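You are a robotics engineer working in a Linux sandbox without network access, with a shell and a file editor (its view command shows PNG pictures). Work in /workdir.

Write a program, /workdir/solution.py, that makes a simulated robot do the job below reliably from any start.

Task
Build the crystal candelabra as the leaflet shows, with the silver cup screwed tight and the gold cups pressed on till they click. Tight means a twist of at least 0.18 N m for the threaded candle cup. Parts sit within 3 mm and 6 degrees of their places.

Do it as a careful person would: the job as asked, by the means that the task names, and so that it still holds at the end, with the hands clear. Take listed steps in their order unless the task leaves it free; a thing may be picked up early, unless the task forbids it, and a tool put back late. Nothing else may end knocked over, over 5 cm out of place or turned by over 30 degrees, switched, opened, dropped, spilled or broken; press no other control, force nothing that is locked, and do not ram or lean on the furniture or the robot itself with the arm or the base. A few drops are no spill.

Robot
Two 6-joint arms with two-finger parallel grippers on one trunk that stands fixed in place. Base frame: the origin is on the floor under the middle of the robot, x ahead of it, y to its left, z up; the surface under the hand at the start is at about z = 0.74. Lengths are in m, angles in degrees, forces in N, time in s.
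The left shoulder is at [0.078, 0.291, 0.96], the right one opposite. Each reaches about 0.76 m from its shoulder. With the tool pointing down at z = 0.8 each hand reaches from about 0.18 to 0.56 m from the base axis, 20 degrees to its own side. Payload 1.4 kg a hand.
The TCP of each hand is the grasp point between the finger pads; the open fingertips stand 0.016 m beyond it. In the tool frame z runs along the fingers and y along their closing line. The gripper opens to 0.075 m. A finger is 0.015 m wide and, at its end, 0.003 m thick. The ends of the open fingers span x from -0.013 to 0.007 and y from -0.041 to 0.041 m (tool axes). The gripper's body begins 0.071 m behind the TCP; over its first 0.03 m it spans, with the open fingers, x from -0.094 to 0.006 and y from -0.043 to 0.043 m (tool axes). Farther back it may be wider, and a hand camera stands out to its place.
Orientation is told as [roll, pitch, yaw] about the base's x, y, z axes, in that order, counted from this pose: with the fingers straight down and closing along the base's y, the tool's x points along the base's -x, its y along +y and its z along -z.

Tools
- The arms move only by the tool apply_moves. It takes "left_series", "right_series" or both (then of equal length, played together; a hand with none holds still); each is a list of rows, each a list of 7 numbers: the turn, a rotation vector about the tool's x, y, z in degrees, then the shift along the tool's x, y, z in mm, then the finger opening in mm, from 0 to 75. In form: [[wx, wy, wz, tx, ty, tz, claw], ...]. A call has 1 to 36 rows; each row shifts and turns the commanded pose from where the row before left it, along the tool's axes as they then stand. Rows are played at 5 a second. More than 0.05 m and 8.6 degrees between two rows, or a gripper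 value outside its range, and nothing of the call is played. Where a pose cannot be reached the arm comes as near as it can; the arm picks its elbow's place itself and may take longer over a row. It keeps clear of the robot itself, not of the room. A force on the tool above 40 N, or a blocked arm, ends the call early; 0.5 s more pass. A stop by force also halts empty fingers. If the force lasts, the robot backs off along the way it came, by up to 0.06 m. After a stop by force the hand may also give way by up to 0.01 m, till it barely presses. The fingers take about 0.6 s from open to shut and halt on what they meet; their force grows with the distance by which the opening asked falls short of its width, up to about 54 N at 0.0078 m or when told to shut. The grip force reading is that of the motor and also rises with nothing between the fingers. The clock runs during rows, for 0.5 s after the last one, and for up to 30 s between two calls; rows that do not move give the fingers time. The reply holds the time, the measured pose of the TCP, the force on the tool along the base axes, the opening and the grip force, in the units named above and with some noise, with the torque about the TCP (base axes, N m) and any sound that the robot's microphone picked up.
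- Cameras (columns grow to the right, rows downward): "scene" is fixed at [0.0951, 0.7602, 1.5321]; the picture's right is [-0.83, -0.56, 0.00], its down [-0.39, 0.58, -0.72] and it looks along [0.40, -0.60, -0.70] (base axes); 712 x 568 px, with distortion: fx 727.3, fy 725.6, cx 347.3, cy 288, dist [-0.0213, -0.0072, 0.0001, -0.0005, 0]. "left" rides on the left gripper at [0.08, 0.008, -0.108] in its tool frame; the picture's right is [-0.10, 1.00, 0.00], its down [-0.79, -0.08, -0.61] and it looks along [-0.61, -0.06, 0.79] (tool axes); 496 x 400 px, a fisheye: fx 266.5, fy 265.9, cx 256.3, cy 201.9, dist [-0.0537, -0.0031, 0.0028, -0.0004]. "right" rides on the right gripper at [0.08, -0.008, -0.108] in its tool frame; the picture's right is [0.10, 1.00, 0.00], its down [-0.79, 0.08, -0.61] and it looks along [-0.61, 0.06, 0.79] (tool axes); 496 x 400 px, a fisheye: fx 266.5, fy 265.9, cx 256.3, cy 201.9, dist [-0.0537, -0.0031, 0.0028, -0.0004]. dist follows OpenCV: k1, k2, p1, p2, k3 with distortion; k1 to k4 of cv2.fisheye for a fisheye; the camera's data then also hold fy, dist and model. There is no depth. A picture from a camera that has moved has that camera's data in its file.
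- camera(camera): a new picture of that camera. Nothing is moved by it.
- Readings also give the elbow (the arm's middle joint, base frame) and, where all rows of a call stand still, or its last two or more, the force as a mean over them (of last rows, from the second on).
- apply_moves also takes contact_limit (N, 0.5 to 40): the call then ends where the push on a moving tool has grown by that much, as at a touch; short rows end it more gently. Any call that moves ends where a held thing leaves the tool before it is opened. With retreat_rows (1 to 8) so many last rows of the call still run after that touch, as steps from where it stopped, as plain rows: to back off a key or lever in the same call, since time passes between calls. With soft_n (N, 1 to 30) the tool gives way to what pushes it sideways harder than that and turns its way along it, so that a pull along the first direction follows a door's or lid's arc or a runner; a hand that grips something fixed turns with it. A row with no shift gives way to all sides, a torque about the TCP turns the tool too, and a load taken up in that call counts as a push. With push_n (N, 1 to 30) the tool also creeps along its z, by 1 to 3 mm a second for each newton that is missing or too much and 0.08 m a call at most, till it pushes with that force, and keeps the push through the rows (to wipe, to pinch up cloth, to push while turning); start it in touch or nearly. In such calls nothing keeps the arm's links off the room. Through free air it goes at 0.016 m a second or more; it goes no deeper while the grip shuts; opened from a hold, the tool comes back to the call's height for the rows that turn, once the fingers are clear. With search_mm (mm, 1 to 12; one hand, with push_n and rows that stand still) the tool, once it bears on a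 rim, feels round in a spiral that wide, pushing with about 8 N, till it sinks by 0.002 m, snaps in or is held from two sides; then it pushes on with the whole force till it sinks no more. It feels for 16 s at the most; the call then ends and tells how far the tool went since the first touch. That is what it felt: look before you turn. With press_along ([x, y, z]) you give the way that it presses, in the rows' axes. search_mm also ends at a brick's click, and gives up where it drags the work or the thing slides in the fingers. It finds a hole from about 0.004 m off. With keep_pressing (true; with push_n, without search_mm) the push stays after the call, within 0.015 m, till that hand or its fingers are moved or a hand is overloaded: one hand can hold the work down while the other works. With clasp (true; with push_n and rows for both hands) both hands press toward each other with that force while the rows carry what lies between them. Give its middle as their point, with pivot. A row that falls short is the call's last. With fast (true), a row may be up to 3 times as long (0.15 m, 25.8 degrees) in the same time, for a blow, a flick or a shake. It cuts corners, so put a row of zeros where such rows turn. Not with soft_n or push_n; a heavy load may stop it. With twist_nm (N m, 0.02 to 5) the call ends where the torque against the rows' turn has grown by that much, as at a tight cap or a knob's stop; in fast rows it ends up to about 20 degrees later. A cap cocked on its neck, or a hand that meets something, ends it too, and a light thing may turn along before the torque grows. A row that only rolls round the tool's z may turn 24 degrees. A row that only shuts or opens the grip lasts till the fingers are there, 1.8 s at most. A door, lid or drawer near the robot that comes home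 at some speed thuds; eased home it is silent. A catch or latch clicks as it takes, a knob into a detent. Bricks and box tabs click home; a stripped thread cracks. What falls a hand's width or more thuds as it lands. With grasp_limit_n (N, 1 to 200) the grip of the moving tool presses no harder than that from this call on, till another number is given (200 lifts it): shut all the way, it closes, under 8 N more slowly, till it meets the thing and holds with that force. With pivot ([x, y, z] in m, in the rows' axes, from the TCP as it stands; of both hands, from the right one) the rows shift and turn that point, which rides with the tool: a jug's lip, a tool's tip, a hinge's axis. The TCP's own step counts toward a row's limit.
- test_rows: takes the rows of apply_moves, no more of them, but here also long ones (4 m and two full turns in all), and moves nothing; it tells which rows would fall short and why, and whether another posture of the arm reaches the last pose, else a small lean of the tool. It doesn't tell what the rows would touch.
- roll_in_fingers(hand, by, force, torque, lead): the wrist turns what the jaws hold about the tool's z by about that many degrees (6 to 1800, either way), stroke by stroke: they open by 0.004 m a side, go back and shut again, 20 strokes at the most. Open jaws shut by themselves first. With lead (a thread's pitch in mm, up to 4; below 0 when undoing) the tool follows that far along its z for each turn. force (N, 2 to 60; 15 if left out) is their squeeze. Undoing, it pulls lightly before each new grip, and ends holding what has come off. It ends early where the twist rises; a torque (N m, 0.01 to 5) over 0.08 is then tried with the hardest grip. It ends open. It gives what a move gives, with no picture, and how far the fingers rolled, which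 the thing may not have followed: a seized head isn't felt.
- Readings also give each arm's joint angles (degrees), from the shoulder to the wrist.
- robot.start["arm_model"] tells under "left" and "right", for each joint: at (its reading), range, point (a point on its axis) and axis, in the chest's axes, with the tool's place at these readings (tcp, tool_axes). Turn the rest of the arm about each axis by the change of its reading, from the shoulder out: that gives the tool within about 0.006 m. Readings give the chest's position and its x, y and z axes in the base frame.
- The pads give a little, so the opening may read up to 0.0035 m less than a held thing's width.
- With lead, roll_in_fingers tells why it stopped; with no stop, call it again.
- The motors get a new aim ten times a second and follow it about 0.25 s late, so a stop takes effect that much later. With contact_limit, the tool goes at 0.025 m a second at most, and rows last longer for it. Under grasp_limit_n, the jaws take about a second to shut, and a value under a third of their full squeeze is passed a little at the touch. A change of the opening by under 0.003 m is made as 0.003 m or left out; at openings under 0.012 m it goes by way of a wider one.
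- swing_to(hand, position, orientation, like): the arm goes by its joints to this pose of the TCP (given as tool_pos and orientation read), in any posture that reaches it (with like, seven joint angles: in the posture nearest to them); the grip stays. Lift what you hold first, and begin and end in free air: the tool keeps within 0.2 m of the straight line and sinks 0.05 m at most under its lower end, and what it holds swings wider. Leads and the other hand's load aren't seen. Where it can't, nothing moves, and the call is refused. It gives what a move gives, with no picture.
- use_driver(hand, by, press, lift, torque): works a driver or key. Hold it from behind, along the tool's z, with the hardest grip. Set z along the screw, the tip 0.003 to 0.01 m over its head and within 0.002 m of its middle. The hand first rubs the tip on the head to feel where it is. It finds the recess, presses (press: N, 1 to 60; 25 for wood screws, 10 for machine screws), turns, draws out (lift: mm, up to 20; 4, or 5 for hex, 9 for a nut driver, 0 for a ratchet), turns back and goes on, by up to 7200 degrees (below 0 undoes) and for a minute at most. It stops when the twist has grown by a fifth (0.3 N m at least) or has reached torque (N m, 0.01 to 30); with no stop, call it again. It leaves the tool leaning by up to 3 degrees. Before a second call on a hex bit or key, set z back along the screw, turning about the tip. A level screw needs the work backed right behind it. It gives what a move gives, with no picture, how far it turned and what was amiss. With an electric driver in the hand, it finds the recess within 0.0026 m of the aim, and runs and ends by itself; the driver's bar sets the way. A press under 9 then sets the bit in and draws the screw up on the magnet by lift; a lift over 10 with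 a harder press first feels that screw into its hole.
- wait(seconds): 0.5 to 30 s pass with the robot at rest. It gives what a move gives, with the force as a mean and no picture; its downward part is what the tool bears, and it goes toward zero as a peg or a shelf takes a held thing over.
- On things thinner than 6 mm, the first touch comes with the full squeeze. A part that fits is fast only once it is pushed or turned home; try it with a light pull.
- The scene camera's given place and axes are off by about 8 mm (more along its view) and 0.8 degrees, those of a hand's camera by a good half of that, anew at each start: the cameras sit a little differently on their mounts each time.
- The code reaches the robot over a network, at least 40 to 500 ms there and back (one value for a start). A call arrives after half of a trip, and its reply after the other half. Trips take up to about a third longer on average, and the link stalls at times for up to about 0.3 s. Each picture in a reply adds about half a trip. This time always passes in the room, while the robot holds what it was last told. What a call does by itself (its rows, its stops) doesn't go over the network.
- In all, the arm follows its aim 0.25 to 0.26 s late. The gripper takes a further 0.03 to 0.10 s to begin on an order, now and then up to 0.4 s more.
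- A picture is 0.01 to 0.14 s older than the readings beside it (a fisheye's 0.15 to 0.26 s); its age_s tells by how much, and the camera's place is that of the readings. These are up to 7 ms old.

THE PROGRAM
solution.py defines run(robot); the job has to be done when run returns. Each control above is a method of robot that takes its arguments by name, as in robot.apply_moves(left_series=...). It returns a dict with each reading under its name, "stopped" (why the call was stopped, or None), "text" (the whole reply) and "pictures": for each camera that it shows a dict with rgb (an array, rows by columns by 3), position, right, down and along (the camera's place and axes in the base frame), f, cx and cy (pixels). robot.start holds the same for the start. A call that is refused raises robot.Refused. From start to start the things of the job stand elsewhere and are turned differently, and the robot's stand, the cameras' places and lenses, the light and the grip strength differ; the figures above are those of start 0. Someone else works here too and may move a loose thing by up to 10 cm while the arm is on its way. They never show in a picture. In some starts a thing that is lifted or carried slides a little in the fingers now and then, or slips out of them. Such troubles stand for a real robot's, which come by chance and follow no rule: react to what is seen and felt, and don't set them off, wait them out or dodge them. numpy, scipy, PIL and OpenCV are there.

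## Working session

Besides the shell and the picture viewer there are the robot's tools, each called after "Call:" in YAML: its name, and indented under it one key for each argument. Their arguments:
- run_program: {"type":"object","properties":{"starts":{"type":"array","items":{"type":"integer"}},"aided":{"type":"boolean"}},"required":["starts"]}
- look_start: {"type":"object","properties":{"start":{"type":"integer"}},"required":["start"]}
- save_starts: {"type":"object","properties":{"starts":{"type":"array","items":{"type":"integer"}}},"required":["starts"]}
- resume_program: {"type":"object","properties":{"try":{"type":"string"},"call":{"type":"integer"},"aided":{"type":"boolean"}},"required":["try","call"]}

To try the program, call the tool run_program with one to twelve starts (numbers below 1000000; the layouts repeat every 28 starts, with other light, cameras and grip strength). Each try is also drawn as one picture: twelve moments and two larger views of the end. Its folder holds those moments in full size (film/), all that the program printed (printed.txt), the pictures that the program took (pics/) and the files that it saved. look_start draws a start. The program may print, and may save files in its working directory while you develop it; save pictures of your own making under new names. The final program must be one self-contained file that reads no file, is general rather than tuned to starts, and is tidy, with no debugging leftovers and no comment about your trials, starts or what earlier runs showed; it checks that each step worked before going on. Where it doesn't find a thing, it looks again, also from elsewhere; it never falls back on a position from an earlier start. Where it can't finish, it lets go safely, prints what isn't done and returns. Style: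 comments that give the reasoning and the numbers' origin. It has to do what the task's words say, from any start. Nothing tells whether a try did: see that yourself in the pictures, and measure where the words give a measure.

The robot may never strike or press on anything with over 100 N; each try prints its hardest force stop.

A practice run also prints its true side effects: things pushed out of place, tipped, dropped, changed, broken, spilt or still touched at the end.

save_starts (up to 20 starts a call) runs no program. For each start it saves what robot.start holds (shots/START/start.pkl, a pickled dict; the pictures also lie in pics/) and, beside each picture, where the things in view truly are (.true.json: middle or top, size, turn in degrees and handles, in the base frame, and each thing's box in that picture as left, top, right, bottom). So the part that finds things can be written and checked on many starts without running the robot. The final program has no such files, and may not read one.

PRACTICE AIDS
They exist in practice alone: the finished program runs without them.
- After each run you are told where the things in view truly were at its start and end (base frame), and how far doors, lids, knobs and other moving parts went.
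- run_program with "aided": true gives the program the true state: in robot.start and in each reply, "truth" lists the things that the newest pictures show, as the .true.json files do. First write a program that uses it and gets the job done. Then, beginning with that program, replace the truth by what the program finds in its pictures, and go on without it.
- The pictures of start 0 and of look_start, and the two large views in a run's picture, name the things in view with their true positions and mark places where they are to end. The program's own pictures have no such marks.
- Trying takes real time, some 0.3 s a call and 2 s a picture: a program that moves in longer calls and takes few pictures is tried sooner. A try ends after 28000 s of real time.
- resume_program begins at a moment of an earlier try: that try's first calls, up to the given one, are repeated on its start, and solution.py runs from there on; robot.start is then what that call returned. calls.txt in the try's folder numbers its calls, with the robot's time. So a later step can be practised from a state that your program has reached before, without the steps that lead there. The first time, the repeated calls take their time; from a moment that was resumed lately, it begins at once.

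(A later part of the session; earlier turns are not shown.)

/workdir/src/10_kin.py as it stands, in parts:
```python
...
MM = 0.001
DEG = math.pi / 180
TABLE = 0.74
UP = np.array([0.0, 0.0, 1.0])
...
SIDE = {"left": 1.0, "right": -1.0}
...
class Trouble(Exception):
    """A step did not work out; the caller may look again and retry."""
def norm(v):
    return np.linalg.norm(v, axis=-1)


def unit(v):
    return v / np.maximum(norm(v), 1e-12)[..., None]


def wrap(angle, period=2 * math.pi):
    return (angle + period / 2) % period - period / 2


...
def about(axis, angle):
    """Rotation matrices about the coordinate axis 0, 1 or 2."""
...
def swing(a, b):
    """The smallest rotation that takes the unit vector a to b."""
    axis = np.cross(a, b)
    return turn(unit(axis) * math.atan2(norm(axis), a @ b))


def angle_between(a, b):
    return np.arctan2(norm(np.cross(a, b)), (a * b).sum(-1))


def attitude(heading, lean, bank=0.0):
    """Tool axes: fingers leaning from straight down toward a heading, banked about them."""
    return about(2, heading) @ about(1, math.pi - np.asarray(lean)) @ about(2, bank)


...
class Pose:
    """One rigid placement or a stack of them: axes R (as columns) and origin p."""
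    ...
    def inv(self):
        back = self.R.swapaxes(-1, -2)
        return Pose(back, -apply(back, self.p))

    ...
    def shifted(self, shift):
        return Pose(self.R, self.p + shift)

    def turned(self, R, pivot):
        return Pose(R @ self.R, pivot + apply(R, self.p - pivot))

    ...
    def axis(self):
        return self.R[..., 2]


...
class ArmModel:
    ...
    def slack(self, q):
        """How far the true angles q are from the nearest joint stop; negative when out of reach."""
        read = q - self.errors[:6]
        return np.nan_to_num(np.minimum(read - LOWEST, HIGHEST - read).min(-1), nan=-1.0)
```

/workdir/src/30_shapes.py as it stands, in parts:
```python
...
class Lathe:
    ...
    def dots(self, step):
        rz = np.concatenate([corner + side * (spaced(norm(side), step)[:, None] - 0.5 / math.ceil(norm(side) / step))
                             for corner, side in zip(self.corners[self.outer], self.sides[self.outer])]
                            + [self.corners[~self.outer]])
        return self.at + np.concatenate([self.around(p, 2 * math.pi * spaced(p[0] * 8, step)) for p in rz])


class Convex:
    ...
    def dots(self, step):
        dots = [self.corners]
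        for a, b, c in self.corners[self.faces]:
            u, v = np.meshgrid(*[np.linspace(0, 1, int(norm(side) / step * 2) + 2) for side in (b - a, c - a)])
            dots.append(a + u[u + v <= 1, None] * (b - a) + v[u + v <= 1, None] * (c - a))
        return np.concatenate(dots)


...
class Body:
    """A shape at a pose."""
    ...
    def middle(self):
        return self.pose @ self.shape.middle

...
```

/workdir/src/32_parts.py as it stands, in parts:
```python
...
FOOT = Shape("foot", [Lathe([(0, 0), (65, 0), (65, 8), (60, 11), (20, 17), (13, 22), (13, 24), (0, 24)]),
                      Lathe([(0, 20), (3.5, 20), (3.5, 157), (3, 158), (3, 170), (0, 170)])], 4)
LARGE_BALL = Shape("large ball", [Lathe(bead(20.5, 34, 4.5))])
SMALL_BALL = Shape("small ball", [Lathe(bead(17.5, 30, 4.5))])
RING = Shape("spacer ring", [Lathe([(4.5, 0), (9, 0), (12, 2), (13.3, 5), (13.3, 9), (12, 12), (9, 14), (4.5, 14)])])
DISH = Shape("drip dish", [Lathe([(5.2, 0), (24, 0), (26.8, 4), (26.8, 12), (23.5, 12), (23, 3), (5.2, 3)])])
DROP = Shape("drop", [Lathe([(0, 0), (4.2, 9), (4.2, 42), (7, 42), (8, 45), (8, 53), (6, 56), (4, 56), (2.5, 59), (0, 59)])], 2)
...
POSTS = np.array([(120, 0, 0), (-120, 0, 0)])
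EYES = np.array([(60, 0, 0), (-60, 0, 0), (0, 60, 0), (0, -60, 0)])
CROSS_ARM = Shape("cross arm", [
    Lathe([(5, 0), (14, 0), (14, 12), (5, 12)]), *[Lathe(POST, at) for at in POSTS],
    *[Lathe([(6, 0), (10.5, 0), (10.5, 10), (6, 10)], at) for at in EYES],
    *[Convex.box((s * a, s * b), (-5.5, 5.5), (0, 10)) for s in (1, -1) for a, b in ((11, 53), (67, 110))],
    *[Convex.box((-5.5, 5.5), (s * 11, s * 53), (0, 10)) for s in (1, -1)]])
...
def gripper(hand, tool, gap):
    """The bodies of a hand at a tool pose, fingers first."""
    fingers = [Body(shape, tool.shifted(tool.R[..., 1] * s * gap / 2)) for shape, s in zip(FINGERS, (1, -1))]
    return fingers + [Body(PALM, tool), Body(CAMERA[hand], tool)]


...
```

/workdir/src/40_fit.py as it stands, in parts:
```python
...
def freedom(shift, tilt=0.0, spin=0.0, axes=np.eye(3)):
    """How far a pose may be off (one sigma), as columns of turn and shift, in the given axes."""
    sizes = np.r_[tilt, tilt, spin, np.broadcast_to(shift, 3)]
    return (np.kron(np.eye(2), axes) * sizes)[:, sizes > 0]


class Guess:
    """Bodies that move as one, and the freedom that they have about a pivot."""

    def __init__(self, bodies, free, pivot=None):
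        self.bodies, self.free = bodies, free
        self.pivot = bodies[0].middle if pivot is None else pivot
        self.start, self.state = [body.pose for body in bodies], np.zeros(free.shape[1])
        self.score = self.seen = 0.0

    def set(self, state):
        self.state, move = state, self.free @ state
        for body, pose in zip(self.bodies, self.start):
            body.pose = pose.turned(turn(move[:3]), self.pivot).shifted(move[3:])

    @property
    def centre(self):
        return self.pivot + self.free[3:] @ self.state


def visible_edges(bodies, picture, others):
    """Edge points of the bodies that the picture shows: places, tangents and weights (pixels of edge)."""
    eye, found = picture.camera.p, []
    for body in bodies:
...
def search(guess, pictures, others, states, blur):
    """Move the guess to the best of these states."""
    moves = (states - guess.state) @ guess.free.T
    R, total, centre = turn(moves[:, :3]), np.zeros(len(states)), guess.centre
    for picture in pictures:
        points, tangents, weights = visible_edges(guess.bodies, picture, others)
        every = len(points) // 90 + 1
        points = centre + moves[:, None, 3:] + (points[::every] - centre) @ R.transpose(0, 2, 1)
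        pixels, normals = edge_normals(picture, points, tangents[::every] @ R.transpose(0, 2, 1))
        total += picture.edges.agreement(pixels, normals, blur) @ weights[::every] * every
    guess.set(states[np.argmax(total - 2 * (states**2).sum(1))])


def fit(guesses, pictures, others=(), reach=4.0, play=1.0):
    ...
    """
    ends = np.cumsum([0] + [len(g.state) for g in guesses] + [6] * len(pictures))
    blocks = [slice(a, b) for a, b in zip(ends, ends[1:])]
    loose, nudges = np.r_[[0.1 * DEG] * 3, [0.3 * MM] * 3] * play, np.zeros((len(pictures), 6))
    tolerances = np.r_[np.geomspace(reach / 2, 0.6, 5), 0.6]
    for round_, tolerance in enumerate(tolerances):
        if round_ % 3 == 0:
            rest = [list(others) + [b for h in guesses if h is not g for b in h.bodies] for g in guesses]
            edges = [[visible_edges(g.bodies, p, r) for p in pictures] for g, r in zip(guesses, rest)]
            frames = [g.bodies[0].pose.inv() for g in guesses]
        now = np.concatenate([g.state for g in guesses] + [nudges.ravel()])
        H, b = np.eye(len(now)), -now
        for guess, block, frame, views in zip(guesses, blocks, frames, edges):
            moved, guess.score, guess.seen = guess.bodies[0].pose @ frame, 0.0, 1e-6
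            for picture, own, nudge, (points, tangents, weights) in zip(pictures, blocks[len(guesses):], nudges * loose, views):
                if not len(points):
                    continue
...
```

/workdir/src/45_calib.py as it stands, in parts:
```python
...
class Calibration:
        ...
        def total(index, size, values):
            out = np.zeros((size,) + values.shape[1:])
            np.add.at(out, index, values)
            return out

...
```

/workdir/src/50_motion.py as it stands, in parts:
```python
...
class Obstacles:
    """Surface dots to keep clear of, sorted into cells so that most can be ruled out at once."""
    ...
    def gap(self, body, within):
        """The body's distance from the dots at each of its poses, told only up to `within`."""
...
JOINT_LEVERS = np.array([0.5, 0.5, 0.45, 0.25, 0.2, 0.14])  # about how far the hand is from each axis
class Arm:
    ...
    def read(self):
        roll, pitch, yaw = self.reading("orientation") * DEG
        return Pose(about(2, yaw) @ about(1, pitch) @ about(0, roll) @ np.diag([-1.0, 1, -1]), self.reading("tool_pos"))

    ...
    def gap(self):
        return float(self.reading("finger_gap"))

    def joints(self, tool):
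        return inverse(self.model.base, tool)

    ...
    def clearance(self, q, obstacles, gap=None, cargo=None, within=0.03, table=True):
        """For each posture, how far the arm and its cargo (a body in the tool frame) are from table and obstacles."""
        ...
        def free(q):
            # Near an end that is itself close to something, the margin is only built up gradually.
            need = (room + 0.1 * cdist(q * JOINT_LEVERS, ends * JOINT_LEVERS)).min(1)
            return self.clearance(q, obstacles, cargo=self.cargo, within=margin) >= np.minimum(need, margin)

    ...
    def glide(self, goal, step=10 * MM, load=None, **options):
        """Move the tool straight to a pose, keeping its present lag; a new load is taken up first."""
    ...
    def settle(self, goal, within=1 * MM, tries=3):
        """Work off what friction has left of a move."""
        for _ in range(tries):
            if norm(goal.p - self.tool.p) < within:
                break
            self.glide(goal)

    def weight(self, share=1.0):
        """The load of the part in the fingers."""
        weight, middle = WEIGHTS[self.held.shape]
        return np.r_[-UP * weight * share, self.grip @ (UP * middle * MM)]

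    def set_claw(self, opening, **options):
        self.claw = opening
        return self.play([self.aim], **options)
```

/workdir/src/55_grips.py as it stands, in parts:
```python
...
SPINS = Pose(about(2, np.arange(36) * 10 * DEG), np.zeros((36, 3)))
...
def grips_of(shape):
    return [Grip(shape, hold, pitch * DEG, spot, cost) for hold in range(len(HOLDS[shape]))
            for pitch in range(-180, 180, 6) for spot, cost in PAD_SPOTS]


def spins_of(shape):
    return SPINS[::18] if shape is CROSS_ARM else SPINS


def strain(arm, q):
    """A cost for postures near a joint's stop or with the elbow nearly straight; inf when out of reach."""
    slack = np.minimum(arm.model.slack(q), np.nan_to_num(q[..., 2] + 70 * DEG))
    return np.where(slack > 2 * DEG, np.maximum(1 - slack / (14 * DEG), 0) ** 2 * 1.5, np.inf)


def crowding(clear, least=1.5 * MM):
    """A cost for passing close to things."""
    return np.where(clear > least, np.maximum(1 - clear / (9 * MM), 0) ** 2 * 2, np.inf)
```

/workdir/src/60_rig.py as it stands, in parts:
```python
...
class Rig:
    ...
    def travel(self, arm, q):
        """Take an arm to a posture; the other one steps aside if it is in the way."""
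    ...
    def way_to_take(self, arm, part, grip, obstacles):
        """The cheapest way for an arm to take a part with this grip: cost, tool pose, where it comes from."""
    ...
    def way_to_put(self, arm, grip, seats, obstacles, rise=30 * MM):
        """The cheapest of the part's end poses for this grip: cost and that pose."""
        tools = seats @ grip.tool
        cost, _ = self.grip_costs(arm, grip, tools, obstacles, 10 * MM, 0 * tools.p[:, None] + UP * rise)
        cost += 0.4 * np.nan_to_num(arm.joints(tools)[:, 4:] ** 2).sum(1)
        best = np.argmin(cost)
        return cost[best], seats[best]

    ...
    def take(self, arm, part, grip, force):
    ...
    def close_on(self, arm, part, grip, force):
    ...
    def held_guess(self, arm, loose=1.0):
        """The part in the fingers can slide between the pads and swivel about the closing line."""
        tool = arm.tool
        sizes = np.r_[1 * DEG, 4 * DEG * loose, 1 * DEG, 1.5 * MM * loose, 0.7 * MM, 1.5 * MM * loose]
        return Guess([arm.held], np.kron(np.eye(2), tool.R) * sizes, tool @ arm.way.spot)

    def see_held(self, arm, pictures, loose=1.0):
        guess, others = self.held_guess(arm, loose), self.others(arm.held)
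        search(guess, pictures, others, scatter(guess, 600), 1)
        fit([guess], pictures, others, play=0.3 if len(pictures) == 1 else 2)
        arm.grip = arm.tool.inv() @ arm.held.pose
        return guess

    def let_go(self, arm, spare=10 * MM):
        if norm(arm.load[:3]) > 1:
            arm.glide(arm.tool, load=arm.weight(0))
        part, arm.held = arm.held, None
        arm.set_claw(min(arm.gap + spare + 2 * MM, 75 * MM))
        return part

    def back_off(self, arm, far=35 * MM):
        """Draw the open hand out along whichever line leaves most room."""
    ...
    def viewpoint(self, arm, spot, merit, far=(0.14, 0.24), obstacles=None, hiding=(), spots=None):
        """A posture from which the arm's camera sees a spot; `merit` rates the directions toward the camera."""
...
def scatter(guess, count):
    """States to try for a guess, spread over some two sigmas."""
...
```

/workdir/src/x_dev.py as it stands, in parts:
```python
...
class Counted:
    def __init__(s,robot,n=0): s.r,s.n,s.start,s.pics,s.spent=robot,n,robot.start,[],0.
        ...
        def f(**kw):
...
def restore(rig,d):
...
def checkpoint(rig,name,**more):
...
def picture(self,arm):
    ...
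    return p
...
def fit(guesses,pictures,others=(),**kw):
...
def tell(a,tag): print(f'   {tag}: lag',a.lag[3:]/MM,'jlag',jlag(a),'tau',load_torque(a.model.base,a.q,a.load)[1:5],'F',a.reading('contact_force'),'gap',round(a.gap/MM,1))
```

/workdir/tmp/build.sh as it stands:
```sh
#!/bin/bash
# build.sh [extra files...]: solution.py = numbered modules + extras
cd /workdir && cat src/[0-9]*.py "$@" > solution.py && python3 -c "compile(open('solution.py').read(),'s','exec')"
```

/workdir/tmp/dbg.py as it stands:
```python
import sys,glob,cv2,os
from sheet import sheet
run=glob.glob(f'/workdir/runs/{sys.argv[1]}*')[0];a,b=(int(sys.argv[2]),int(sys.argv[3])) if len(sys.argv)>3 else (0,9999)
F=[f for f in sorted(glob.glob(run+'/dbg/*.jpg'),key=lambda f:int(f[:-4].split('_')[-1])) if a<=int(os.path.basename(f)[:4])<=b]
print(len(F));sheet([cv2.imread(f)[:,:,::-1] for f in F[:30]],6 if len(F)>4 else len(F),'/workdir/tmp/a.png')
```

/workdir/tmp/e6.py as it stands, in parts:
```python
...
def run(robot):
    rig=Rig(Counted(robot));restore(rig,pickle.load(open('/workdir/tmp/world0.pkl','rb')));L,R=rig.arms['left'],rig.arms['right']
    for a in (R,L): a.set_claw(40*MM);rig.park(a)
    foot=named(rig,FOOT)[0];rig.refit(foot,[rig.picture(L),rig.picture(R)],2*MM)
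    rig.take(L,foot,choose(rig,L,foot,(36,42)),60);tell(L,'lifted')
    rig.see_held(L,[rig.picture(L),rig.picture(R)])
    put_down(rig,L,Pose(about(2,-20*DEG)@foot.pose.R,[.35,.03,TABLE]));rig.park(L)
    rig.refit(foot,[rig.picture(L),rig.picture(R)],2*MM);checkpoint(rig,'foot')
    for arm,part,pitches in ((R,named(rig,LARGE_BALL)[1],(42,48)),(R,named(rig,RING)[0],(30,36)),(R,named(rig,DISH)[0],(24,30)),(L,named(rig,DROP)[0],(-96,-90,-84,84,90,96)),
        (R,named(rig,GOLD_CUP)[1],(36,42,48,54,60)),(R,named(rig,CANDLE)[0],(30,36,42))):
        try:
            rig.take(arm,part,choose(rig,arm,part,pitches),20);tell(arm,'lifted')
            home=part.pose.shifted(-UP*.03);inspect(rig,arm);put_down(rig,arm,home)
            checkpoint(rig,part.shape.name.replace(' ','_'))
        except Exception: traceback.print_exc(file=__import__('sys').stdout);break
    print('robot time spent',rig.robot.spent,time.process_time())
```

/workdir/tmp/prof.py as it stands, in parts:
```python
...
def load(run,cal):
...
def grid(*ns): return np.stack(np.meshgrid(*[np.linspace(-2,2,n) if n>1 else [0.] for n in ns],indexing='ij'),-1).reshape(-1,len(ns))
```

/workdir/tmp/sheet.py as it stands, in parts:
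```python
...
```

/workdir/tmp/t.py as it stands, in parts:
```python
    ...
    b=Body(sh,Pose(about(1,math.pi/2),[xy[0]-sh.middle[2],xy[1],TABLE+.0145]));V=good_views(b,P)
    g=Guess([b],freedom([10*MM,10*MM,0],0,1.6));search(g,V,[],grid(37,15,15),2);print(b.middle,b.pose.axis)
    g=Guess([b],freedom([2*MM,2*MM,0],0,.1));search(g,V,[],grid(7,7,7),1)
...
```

View /workdir/tmp/a.png

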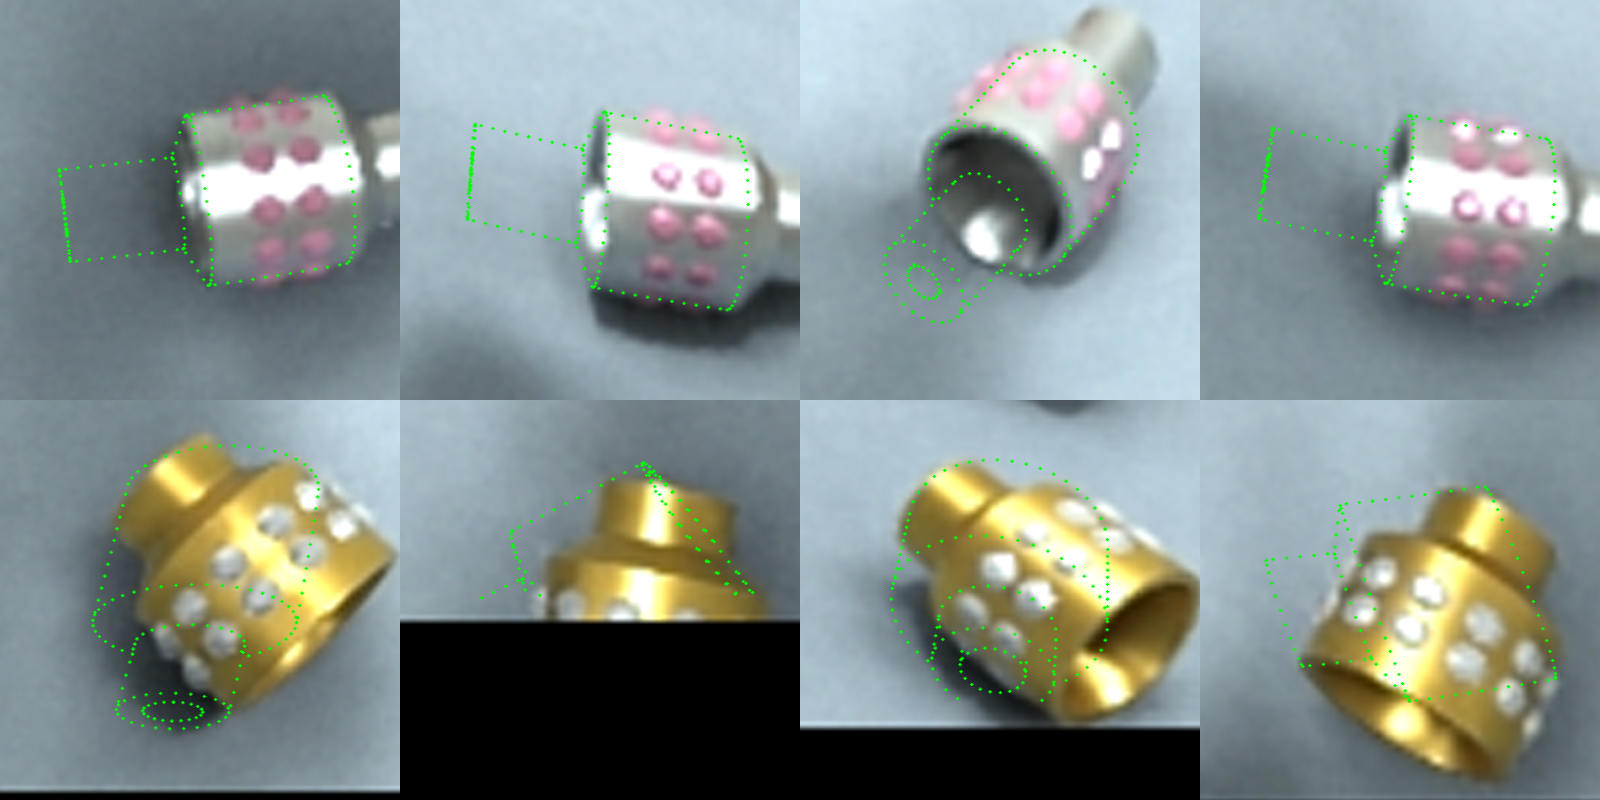

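```bash
cd /workdir && python3 - <<'EOF'
s=open('src/40_fit.py').read()
s=s.replace('''    """Move the guess to the best of these states."""''','''    """Move the guess to the best of these states (turned by a few degrees at most); returns its merit."""''').replace("    guess.set(states[np.argmax(total - 2 * (states**2).sum(1))])","    total -= 2 * (states**2).sum(1)\n    guess.set(states[np.argmax(total)])\n    return total.max()")
open('src/40_fit.py','w').write(s)
s=open('tmp/t.py').read()
s=s.replace("    g=Guess([b],freedom([10*MM,10*MM,0],0,1.6));search(g,V,[],grid(37,15,15),2);print(b.middle,b.pose.axis)","""    p0=b.pose;m=b.middle;R=[]
    for yaw in range(0,360,20):
        b.pose=p0.turned(about(2,yaw*DEG),m);g=Guess([b],freedom([10*MM,10*MM,0]));R.append((search(g,V,[],grid(17,17),2),b.pose))
    b.pose=max(R,key=lambda r:r[0])[1];print([round(r[0]) for r in R])""")
open('tmp/t.py','w').write(s)
EOF
python3 tmp/t.py; sed -i 's/(R,named(rig,GOLD_CUP)\[1\],(36,42,48,54,60))/(R,named(rig,SILVER_CUP)[0],(-96,-90,-84,84,90,96)),(R,named(rig,GOLD_CUP)[0],(-96,-90,-84,84,90,96))/' tmp/e6.py; tmp/build.sh src/x_dev.py tmp/e6.py
```

```text
[398, 301, 344, 348, 322, 404, 551, 1088, 975, 560, 520, 643, 690, 485, 493, 409, 531, 524]
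[ 440.41 -282.02  753.61] [-0.84  0.54  0.  ] 0.3183754646997321
[304, 165, 266, 225, 153, 229, 360, 259, 353, 283, 374, 421, 416, 251, 240, 391, 394, 424]
[ 335.97 -271.44  755.21] [ 0.96 -0.29  0.  ] 0.0840213401105887
```

Call:
run_program:
  starts: [0]

```text
start 0: the program ran to its end; ended at 93 s after 53 calls; force stops 0; side effects: none; picture: runs/011_start0/film.png
truly, at the start (base frame, m): candelabra foot middle [0.593, 0.098, 0.825], turned 177.0 degrees; large crystal ball middle [0.558, 0.48, 0.757], turned 179.0 degrees; spacer ring middle [0.503, -0.009, 0.747], turned 154.0 degrees; large crystal ball middle [0.494, -0.072, 0.757], turned -54.0 degrees; cross arm middle [0.375, 0.275, 0.761], turned -90.0 degrees; small crystal ball middle [0.494, 0.473, 0.755], turned 12.0 degrees; drip dish middle [0.405, -0.082, 0.746], turned 130.0 degrees; drip dish middle [0.264, -0.048, 0.746], turned -59.0 degrees; drip dish middle [0.314, -0.134, 0.746], turned -173.0 degrees; taper candle middle [0.579, -0.202, 0.798], turned -92.0 degrees; taper candle middle [0.577, -0.263, 0.798], turned -92.0 degrees; taper candle middle [0.574, -0.325, 0.798], turned -92.0 degrees; crystal drop middle [0.505, 0.294, 0.746], turned -125.0 degrees; crystal drop middle [0.456, 0.045, 0.746], turned 74.0 degrees; crystal drop middle [0.727, 0.462, 0.746], turned -122.0 degrees; crystal drop middle [0.627, 0.453, 0.746], turned 91.0 degrees
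truly, at the end (base frame, m): candelabra foot middle [0.355, 0.026, 0.825], turned 154.0 degrees; large crystal ball middle [0.558, 0.48, 0.757], turned 179.0 degrees; spacer ring middle [0.503, -0.009, 0.747], turned 154.0 degrees; large crystal ball middle [0.498, -0.07, 0.757], turned -52.0 degrees; cross arm middle [0.375, 0.275, 0.761], turned -90.0 degrees; small crystal ball middle [0.494, 0.473, 0.755], turned 12.0 degrees; drip dish middle [0.405, -0.082, 0.746], turned 130.0 degrees; drip dish middle [0.264, -0.048, 0.746], turned -59.0 degrees; drip dish middle [0.314, -0.134, 0.746], turned -173.0 degrees; taper candle middle [0.579, -0.202, 0.798], turned -92.0 degrees; taper candle middle [0.577, -0.263, 0.798], turned -92.0 degrees; taper candle middle [0.574, -0.325, 0.798], turned -92.0 degrees; crystal drop middle [0.505, 0.294, 0.746], turned -125.0 degrees; crystal drop middle [0.456, 0.045, 0.746], turned 74.0 degrees; crystal drop middle [0.727, 0.462, 0.746], turned -122.0 degrees; crystal drop middle [0.627, 0.453, 0.746], turned 91.0 degrees
 1.33 -1.04 -1.87] jlag [-0.08  0.29  0.39 -1.14  0.31 -0.23] tau [ 5.19  4.48  1.47 -0.02] F [ 0.8  0.2 -7.7] gap 7.1
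   down 1.9: lag [ 0.13  0.91 -4.16] jlag [-0.03  0.42  0.43 -0.63  0.39 -0.18] tau [ 5.23  4.51  1.51 -0.01] F [ 0.2  1.8 -5.8] gap 7.5
   fit@[26, 27] foot s=0.40 n=357 d=[-0.99  0.55 -0.25] r=[0. 0. 0.]
== checkpoint foot at call 27 t=40.0
grip large ball right 0.18737771852314553 (42.0, array([0.  , 0.  , 0.01]))
   fit@[29] large ball s=0.49 n=214 d=[-0.56 -0.29 -0.13] r=[0. 0. 0.]
   lifted: lag [-1.06 -0.48 -0.08] jlag [-0.01 -0.15  0.22  0.04  0.02  0.16] tau [0.37 0.25 0.11 0.  ] F [-2.  -0.6 -0.8] gap 40.5
   fit@[34] large ball s=0.46 n=186 d=[-1.17  0.6   0.49] r=[-2.18  4.01 -0.02]
   shown: lag [-0.53 -2.05 -1.32] jlag [-0.24 -0.03  0.    0.51  0.21 -0.28] tau [0.31 0.33 0.13 0.  ] F [ 1.3  0.4 -0.6] gap 40.5
   fit@[37, 38] large ball s=0.46 n=385 d=[ 0.28  0.51 -0.21] r=[-1.47  1.84 -0.01]
   fit@[40, 41] large ball s=0.47 n=433 d=[0.91 0.81 0.41] r=[ 3.94 -5.84 -0.05]
   fit@[43, 44] large ball s=0.46 n=394 d=[ 0.16  0.44 -0.3 ] r=[-0.91  1.38  0.  ]
   above: lag [ 0.35 -0.06 -1.22] jlag [-0.09  0.25 -0.03 -0.26  0.14  0.19] tau [0.37 0.24 0.11 0.  ] F [-0.7 -0.9  0.6] gap 40.5
   down 1.2: lag [ 0.14  0.24 -1.23] jlag [-0.06  0.25 -0.02 -0.26  0.2   0.15] tau [0.37 0.24 0.11 0.  ] F [-0.7  0.1  0.4] gap 40.5
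   down -0.3: lag [ 0.23  0.34 -1.73] jlag [-0.06  0.36 -0.06 -0.33  0.19  0.15] tau [0.37 0.24 0.11 0.  ] F [-0.5  0.   0. ] gap 40.5
   down -1.5: lag [-0.88 -0.16 -2.65] jlag [-0.01  0.36 -0.01 -0.07  0.07  0.2 ] tau [0.37 0.24 0.11 0.  ] F [-1.9  0.3  0.2] gap 40.5
   down -2.4: lag [-2.49 -1.16 -3.99] jlag [-0.05  0.34  0.04  0.41  0.13  0.2 ] tau [0.37 0.24 0.11 0.  ] F [ 0.4 -0.5  3. ] gap 40.5
== checkpoint large_ball at call 53 t=93.0
grip spacer ring right inf None
Traceback (most recent call last):
  File "solution.py", line 1423, in run
    rig.take(arm,part,choose(rig,arm,part,pitches),20);tell(arm,'lifted')
    ~~~~~~~~^^^^^^^^^^^^^^^^^^^^^^^^^^^^^^^^^^^^^^^^^^
  File "solution.py", line 1232, in take
    _, tool, way = self.way_to_take(arm, part, grip, self.obstacles())
                   ~~~~~~~~~~~~~~~~^^^^^^^^^^^^^^^^^^^^^^^^^^^^^^^^^^^
  File "solution.py", line 1207, in way_to_take
    tools = part.pose @ spins_of(part.shape) @ grip.tool
                                               ^^^^^^^^^
AttributeError: 'NoneType' object has no attribute 'tool'
robot time spent 40.58902311325073 2.701377936
```

```bash
cd /workdir && head -20 runs/011_start0/printed.txt; python3 tmp/dbg.py 011; cat runs/011_start0/calls.txt | sed -n 28,53p | tr '\n' ';'
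```

```text
   fit@[5, 6] foot s=0.52 n=646 d=[-2.62  0.77 -0.01] r=[0. 0. 0.]
grip foot left 0.035441494554636147 (36.0, array([-0.,  0.,  0.]))
   fit@[8] foot s=0.59 n=660 d=[ 0.82 -0.88  0.53] r=[0. 0. 0.]
   lifted: lag [1.34 0.45 3.42] jlag [ 0.05 -0.12 -0.36  0.07  0.12 -0.  ] tau [7.48 4.81 1.41 0.01] F [ 10.2  -3.7 -13.5] gap 7.5
   fit@[13, 14] foot s=0.56 n=867 d=[-1.02  0.71 -0.19] r=[-0.01 -0.33  0.  ]
   above: lag [ 2.91 -2.29  0.42] jlag [-0.06  0.18  0.25 -1.44  0.31 -0.21] tau [ 5.16  4.49  1.43 -0.02] F [  0.5   0.  -12.3] gap 7.5
   down 7.3: lag [ 2.71 -2.11  0.41] jlag [-0.07  0.13  0.31 -1.45  0.31 -0.21] tau [ 5.17  4.48  1.43 -0.02] F [  0.3  -0.6 -11.9] gap 7.5
   down 5.4: lag [ 2.84 -1.52  0.29] jlag [ 0.    0.08  0.4  -1.49  0.33 -0.23] tau [ 5.17  4.47  1.43 -0.02] F [ -0.1  -0.7 -12.2] gap 7.5
   down 3.2: lag [ 2.24 -1.59  0.35] jlag [-0.05  0.07  0.32 -1.27  0.3  -0.2 ] tau [ 5.18  4.46  1.44 -0.02] F [-0.4  1.6 -9.7] gap 7.5
   down 2.7: lag [ 1.33 -1.04 -1.87] jlag [-0.08  0.29  0.39 -1.14  0.31 -0.23] tau [ 5.19  4.48  1.47 -0.02] F [ 0.8  0.2 -7.7] gap 7.1
   down 1.9: lag [ 0.13  0.91 -4.16] jlag [-0.03  0.42  0.43 -0.63  0.39 -0.18] tau [ 5.23  4.51  1.51 -0.01] F [ 0.2  1.8 -5.8] gap 7.5
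   fit@[26, 27] foot s=0.40 n=357 d=[-0.99  0.55 -0.25] r=[0. 0. 0.]
== checkpoint foot at call 27 t=40.0
grip large ball right 0.18737771852314553 (42.0, array([0.  , 0.  , 0.01]))
   fit@[29] large ball s=0.49 n=214 d=[-0.56 -0.29 -0.13] r=[0. 0. 0.]
   lifted: lag [-1.06 -0.48 -0.08] jlag [-0.01 -0.15  0.22  0.04  0.02  0.16] tau [0.37 0.25 0.11 0.  ] F [-2.  -0.6 -0.8] gap 40.5
   fit@[34] large ball s=0.46 n=186 d=[-1.17  0.6   0.49] r=[-2.18  4.01 -0.02]
   shown: lag [-0.53 -2.05 -1.32] jlag [-0.24 -0.03  0.    0.51  0.21 -0.28] tau [0.31 0.33 0.13 0.  ] F [ 1.3  0.4 -0.6] gap 40.5
   fit@[37, 38] large ball s=0.46 n=385 d=[ 0.28  0.51 -0.21] r=[-1.47  1.84 -0.01]
   fit@[40, 41] large ball s=0.47 n=433 d=[0.91 0.81 0.41] r=[ 3.94 -5.84 -0.05]
15
28 44.7 s apply_moves;29 45.0 s camera;30 46.8 s apply_moves;31 48.4 s apply_moves;32 50.6 s apply_moves;33 52.4 s apply_moves;34 52.7 s camera;35 55.3 s apply_moves;36 59.9 s apply_moves;37 60.2 s camera;38 60.7 s camera;39 67.0 s apply_moves;40 67.3 s camera;41 67.8 s camera;42 74.3 s apply_moves;43 74.6 s camera;44 75.0 s camera;45 79.9 s apply_moves;46 82.8 s apply_moves;47 85.0 s apply_moves;48 86.2 s apply_moves;49 87.4 s apply_moves;50 88.8 s apply_moves;51 90.0 s apply_moves;52 91.2 s apply_moves;53 93.0 s apply_moves;
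```

View /workdir/tmp/a.png

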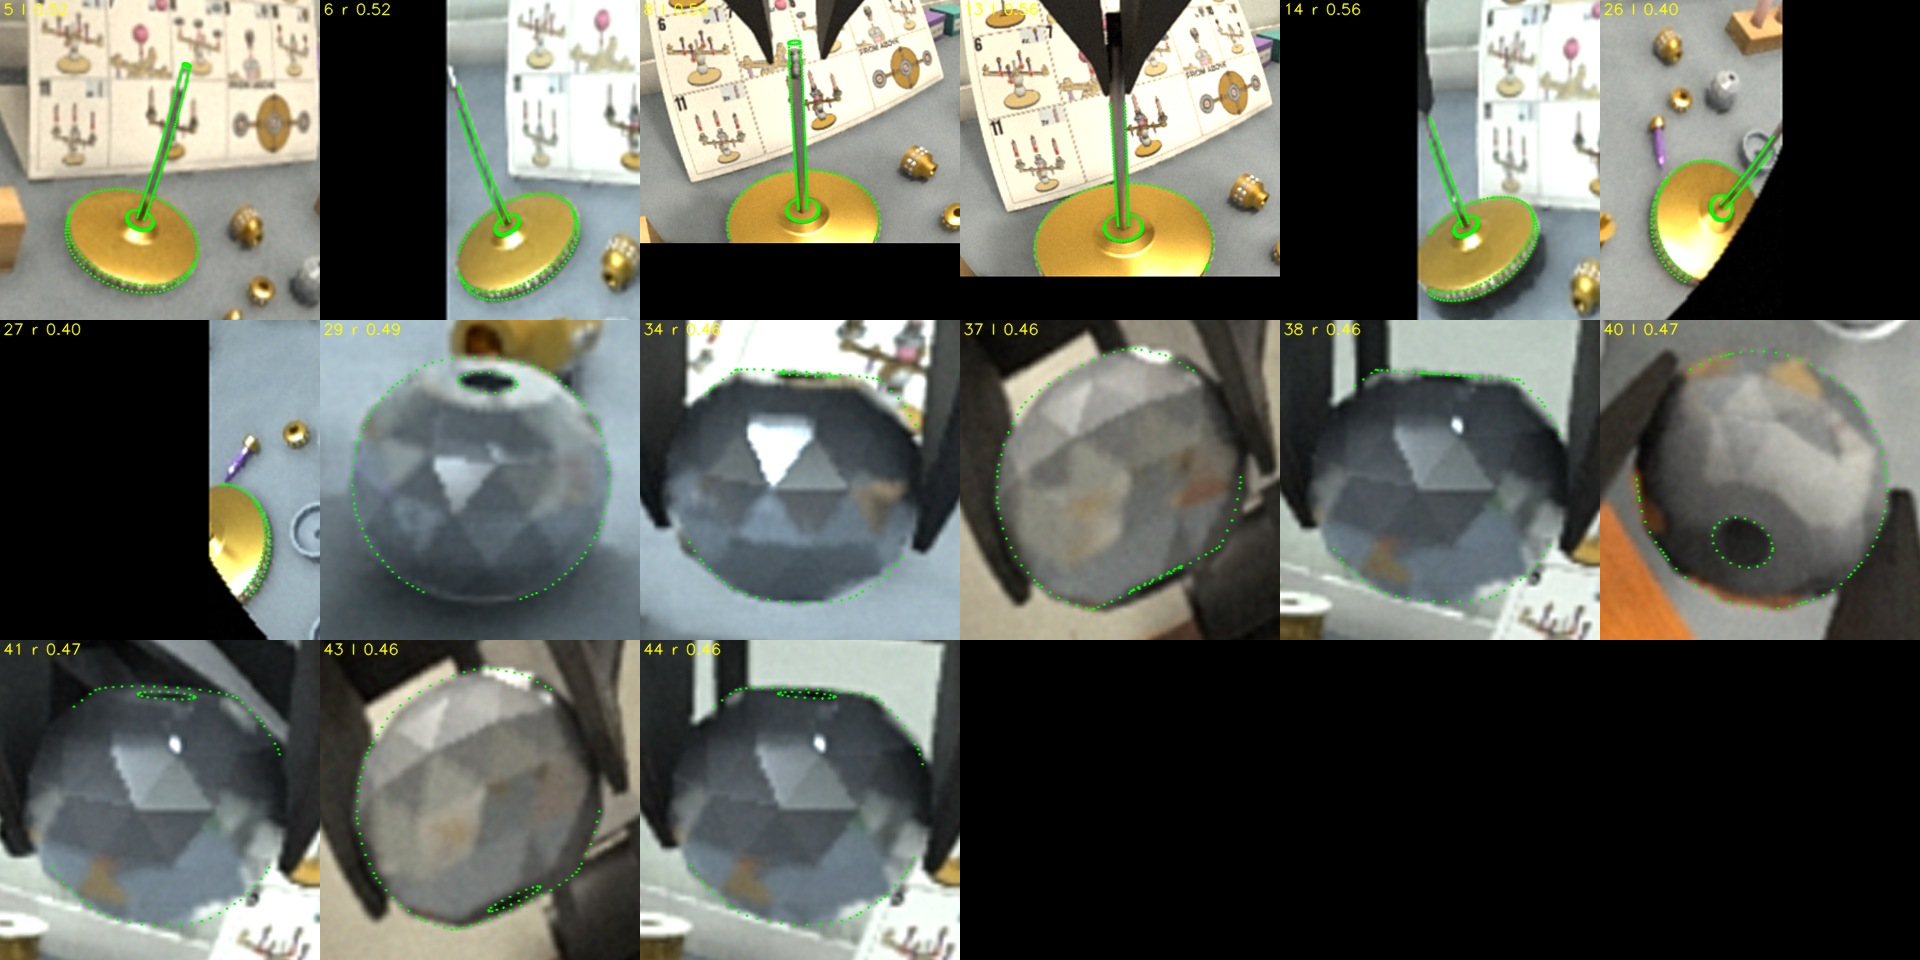

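```bash
cd /workdir && python3 - <<'EOF'
s=open('src/40_fit.py').read()
s=s.replace('''    def __init__(self, bodies, free, pivot=None):
        self.bodies, self.free = bodies, free
''','''    def __init__(self, bodies, free, pivot=None, within=np.inf):
        self.bodies, self.free, self.within = bodies, free, within
''').replace('''"""Bodies that move as one, and the freedom that they have about a pivot."""''','''"""Bodies that move as one, their freedom about a pivot, and how far from it their edges count."""''')
s=s.replace('''        return self.pivot + self.free[3:] @ self.state
''','''        return self.pivot + self.free[3:] @ self.state

    def edges(self, picture, others):
        edges = visible_edges(self.bodies, picture, others)
        return [column[norm(edges[0] - self.centre) < self.within] for column in edges]
''').replace("visible_edges(guess.bodies, picture, others)\n        every","guess.edges(picture, others)\n        every").replace("[[visible_edges(g.bodies, p, r) for p","[[g.edges(p, r) for p")
open('src/40_fit.py','w').write(s)
EOF
cat > src/65_skills.py <<'EOF'

class Fitter(Rig):
    """Brings parts from the table to their seats."""

    def put_costs(self, arm, part, seats, pitch, holds):
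        """The grips with which an arm can set a part at one of the seats, cheapest first."""
        obstacles, found = self.obstacles(but=[part]), []
        wish = {g: g.cost + (wrap(g.pitch - pitch) / (25 * DEG)) ** 2 * 0.5 for g in grips_of(part.shape) if g.hold in holds}
        for grip in sorted(wish, key=wish.get):
            if wish[grip] < 4 and grip.fits:
                cost, _ = self.way_to_put(arm, grip, seats, obstacles)
                if np.isfinite(cost):
                    found.append((cost + wish[grip], grip))
        return sorted(found, key=lambda f: f[0])

    def take_costs(self, arm, part):
        obstacles = self.obstacles()
        costs = {g: self.way_to_take(arm, part, g, obstacles)[0] + g.cost for g in grips_of(part.shape) if g.fits}
        return {g: cost for g, cost in costs.items() if np.isfinite(cost)}

    def meetings(self, giver, tool, width, puts):
        """Ways for the other hand to take a part over (all in the part's frame): cost, grip, tool pose, approach."""
        hand = Obstacles([body.dots() for body in gripper(giver.hand, tool, width + 2 * MM)])
        found = []
        for cost, grip in puts[:24]:
            tools = spins_of(grip.shape) @ grip.tool
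            path = Pose(tools.R[:, None], tools.p[:, None] - tools.axis[:, None] * np.array([0, 8, 18, 32])[:, None] * MM)
            path = Pose(path[...].R.reshape(-1, 3, 3), path.p.reshape(-1, 3))
            bodies = gripper(giver.other.hand, path, grip.width + 12 * MM)
            gaps = [hand.gap(body, 20 * MM).reshape(-1, 4).min(1) for body in bodies]
            room = np.minimum(np.minimum(*gaps[:2]), np.minimum(*gaps[2:]) - 10 * MM)
            costs = cost + crowding(room, 3 * MM) * 1.5
            found += [(c, grip, tools[k]) for k, c in enumerate(costs) if np.isfinite(c)]
        return sorted(found, key=lambda f: f[0])

    def plan(self, part, seats, pitch, holds=(0,)):
        """Which arm takes a part, with which grip, and whether it hands the part over."""
        takes = {arm: self.take_costs(arm, part) for arm in self.arms.values()}
        puts = {arm: self.put_costs(arm, part, seats, pitch, holds) for arm in self.arms.values()}
        plans = [(takes[arm][grip] + cost, arm, grip, None) for arm in takes for cost, grip in puts[arm] if grip in takes[arm]]
        for arm in takes:
            for grip in sorted(takes[arm], key=takes[arm].get)[:14]:
                if puts[arm.other] and takes[arm][grip] + puts[arm.other][0][0] + HANDOVER < min([p[0] for p in plans] + [np.inf]):
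                    for meeting in self.meetings(arm, grip.tool, grip.width, puts[arm.other])[:1]:
                        plans.append((takes[arm][grip] + meeting[0] + HANDOVER, arm, grip, puts[arm.other]))
        if not plans:
            raise Trouble(f"no hand can bring the {part} to its place")
        return min(plans, key=lambda p: p[0])

    def hand_over(self, giver, puts):
        taker, part, random = giver.other, giver.held, np.random.default_rng(2)
        meetings = self.meetings(giver, giver.grip.inv(), giver.gap, puts)[:60]
        if not meetings:
            raise Trouble(f"no room for a second hand on the {part}")
        # Try the part in many places and attitudes in front of the chest.
        count = 40000
        which = random.integers(len(meetings), size=count)
        taking = Pose(np.array([m[2].R for m in meetings]), np.array([m[2].p for m in meetings]))[which]
        place = random.uniform([0.3, -0.25, 0.84], [0.52, 0.25, 1.08], (count, 3))
        R = attitude((-SIDE[taker.hand] * 50 + random.normal(0, 40, count)) * DEG, random.uniform(0, 120, count) * DEG,
                     random.uniform(-120, 120, count) * DEG)
        tools = Pose(R, place)
        qs = (taker.joints(tools), taker.joints(tools.shifted(-tools.axis * 32 * MM)),
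              giver.joints(tools @ taking.inv() @ giver.grip.inv()))
        cost = (np.array([m[0] for m in meetings])[which] + strain(taker, qs[0]) + strain(taker, qs[1]) + strain(giver, qs[2])
                + 4 * place[:, 2] + 0.1 * np.nan_to_num(qs[0][:, 4:] ** 2 + qs[2][:, 4:] ** 2).sum(1)
                + 0.5 * np.nan_to_num(norm((qs[2] - giver.q) * JOINT_LEVERS)))
        for built in self.parts:
            cost += 0.2 * built.built * (norm(place[:, :2] - built.middle[:2]) < 0.09)
        obstacles = self.obstacles()
        order = np.argsort(cost)[:min(400, np.isfinite(cost).sum())]
        order = order[np.minimum(taker.clearance(qs[1][order], obstacles), giver.clearance(qs[2][order], obstacles)) > 25 * MM]
        for k in order:
            links = Obstacles([body.dots() for body in giver.bodies(qs[2][k])[4:]])
            if taker.clearance(np.array([qs[0][k], qs[1][k]]), links).min() > 20 * MM:
                break
        else:
            raise Trouble(f"no place to hand the {part} over")
        _, grip, local = meetings[which[k]]
        self.travel(giver, qs[2][k])
        taker.claw = grip.width + 12 * MM
        tool = part.pose @ local
        self.travel(taker, taker.joints(tool.shifted(-tool.axis * 32 * MM)))
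        self.see_held(giver, [self.picture(giver), self.picture(taker)])
        tool = part.pose @ local
        taker.glide(tool.shifted(-tool.axis * 16 * MM))
        taker.glide(tool)
        taker.settle(tool, 1.2 * MM)
        self.close_on(taker, part, grip, 20)
        giver.held = None
        giver.set_claw(giver.gap + 10 * MM)
        self.back_off(giver)
        taker.glide(taker.tool, load=taker.weight())
        self.see_held(taker, [self.picture(taker), self.picture(giver)])

    def watch(self, arm, spot):
        """Put the other hand where it sees the spot from the side, square to this hand's line of sight."""
        own = unit(((arm.tool @ arm.model.mount).p - spot) * [1, 1, 0])

        def merit(out):
            return -4 * (out @ own) ** 2 - 6 * (out[:, 2] - 0.2) ** 2

        hiding = arm.bodies() + self.parts
        spots = spot + np.array([(x, y, 0) for x in (-9, 9) for y in (-9, 9)]) * MM
        self.travel(arm.other, self.viewpoint(arm.other, spot, merit, hiding=hiding, spots=spots))

    def aim_at(self, arm, host, mouth):
        """Look at the held part and at the place `mouth` (in the host's frame) with both cameras; returns that place."""
        pictures, part = [self.picture(arm), self.picture(arm.other)], arm.held
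        stand_in = Body(host.shape, host.pose)
        guesses = [self.held_guess(arm), Guess([stand_in], freedom(1.2 * MM), host.pose @ mouth, 40 * MM)]
        others = self.others(part, host)
        for guess, other in zip(guesses, (stand_in, part)):
            search(guess, pictures, others + [other], scatter(guess, 400), 1)
        fit(guesses, pictures, others, play=2)
        arm.grip = arm.tool.inv() @ part.pose
        return stand_in.pose @ mouth

    def upright_at(self, arm, place, up=UP):
        """The tool pose that holds the part upright with its lowest point at a place."""
        pose = arm.held.pose
        return Pose(swing(pose.axis, up) @ pose.R, place) @ arm.grip.inv()


HANDOVER = 1.5
EOF
cat > tmp/e8.py <<'EOF'

def named(rig,shape): return [p for p in rig.parts if p.shape is shape and not p.built]
def bring(rig,part,host,seat,mouth,pitch,holds=(0,),yaws=None):
    seat,mouth=np.array(seat)*MM,np.array(mouth)*MM
    seats=Pose(np.eye(3),host.pose@seat)@(SPINS if yaws is None else Pose(about(2,np.array(yaws)*DEG),np.zeros((len(yaws),3))))
    tops=seats.shifted(UP*(mouth[2]-seat[2]-6*MM)) if host.shape is FOOT and mouth[2]-seat[2]>.07 else seats
    t=time.process_time();cost,arm,grip,puts=rig.plan(part,tops,pitch*DEG,holds)
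    print('PLAN',part,round(cost,2),arm.hand,grip.hold,round(grip.pitch/DEG),grip.spot/MM,bool(puts),round(time.process_time()-t,1))
    rig.take(arm,part,grip,60 if part.shape is CROSS_ARM else 20);tell(arm,'lifted');rig.see_held(arm,[rig.picture(arm)])
    if puts: rig.hand_over(arm,puts);arm=arm.other;print('   taken over',round(arm.way.pitch/DEG),arm.way.spot/MM)
    _,pose=rig.way_to_put(arm,arm.way,tops,rig.obstacles())
    tool=Pose(pose.R,host.pose@mouth+UP*18*MM)@arm.way.tool
    rig.travel(arm,arm.joints(tool));tell(arm,'above');rig.watch(arm,host.pose@mouth)
    tip=rig.aim_at(arm,host,mouth);arm.glide(rig.upright_at(arm,tip+UP*5*MM));tip=rig.aim_at(arm,host,mouth)
    for k in range(5):
        print('   off',(part.pose.p-tip)/MM)
        if norm((part.pose.p-tip)[:2])<.5*MM: break
        arm.glide(rig.upright_at(arm,tip+UP*max(2,4-k)*MM))
    return arm,tip,host.pose@seat
def sink(rig,arm,tip,seat,first=5):
    part=arm.held;arm.glide(rig.upright_at(arm,tip-UP*first*MM),step=3*MM);print('   in',(part.pose.p-tip)/MM);tell(arm,'in')
    if part.pose.p[2]-tip[2]>-(first-3)*MM: raise Trouble('blocked')
    depths=np.linspace(part.pose.p[2],seat[2],30);tools=rig.upright_at(arm,tip*[1,1,0]).shifted(depths[:,None]*UP)
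    q=arm.joints(tools);ok=(arm.clearance(q,rig.obstacles(arm),arm.gap+10*MM)>2.5*MM)&(arm.model.slack(q)>1*DEG);deep=depths[max(0,np.argmin(np.r_[ok,False])-1)]
    print('   can go to',(deep-seat[2])/MM,'above the seat')
    while part.pose.p[2]>deep+1.5*MM:
        z=part.pose.p[2];arm.glide(rig.upright_at(arm,np.r_[tip[:2],max(deep,z-30*MM)]),step=6*MM);print('   at',(part.pose.p-np.r_[tip[:2],seat[2]])/MM);tell(arm,'down')
        if part.pose.p[2]>z-1*MM: break
def done(rig,arm,seat):
    part=rig.let_go(arm);part.pose=Pose(swing(part.pose.axis,UP)@part.pose.R,seat);part.built=True;rig.back_off(arm)
    g=Guess([part],freedom([1*MM,1*MM,3*MM],3*DEG,3*DEG*(part.shape is CROSS_ARM)));P=[rig.picture(arm),rig.picture(arm.other)]
    search(g,P,rig.others(part),scatter(g,500),1);fit([g],P,rig.others(part));print('   SEATED',part,(part.pose.p-seat)/MM,round(angle_between(part.pose.axis,UP)/DEG,1),'z',round((part.pose.p[2]-TABLE)/MM,1))
    return part
def run(robot):
    rig=Fitter(Counted(robot));restore(rig,pickle.load(open(CK,'rb')));L,R=rig.arms['left'],rig.arms['right']
    foot=[p for p in rig.parts if p.shape is FOOT][0];foot.built=True
    B=lambda s:[p for p in rig.parts if p.shape is s and p.built]
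    def steps():
        yield 'ball1',named(rig,LARGE_BALL)[-1:],foot,(0,0,24),(0,0,170),48,{}
        yield 'ring',named(rig,RING),foot,(0,0,58),(0,0,170),42,{}
        yield 'ball2',named(rig,LARGE_BALL),foot,(0,0,72),(0,0,170),42,{}
        yield 'arm',named(rig,CROSS_ARM),foot,(0,0,106),(0,0,170),36,dict(yaws=[80,90,100,-80,-90,-100],holds=(0,1))
        A=B(CROSS_ARM)[0]
        for k,e in enumerate(sorted(EYES,key=lambda e:-(A.pose@(e*MM))[0])): yield f'drop{k}',sorted(named(rig,DROP),key=lambda p:p.middle[0]),A,e+[0,0,10-42],e+[0,0,10],40,{}
        yield 'small',named(rig,SMALL_BALL),foot,(0,0,118),(0,0,170),36,{}
        yield 'dish0',named(rig,DISH),foot,(0,0,148),(0,0,170),30,{}
        for k,e in enumerate(POSTS): yield f'dish{k+1}',named(rig,DISH),A,e+[0,0,27],e+[0,0,42],30,{}
    on=False
    for name,parts,host,seat,mouth,pitch,kw in steps():
        on=on or name==FIRST
        if not on: continue
        try:
            print('#####',name);arm,tip,seat=bring(rig,parts[0],host,seat,mouth,pitch,**kw);sink(rig,arm,tip,seat);done(rig,arm,seat);checkpoint(rig,name)
        except Exception: traceback.print_exc(file=__import__('sys').stdout);break
        if name==LAST: break
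    print('robot time spent',rig.robot.spent,time.process_time())
EOF
cat > tmp/ck.py <<'EOF'
CK,FIRST,LAST='/workdir/runs/011_start0/ck_foot.pkl','ball1','arm'
EOF
tmp/build.sh src/x_dev.py tmp/e8.py tmp/ck.py
```

```text
(no output)
```

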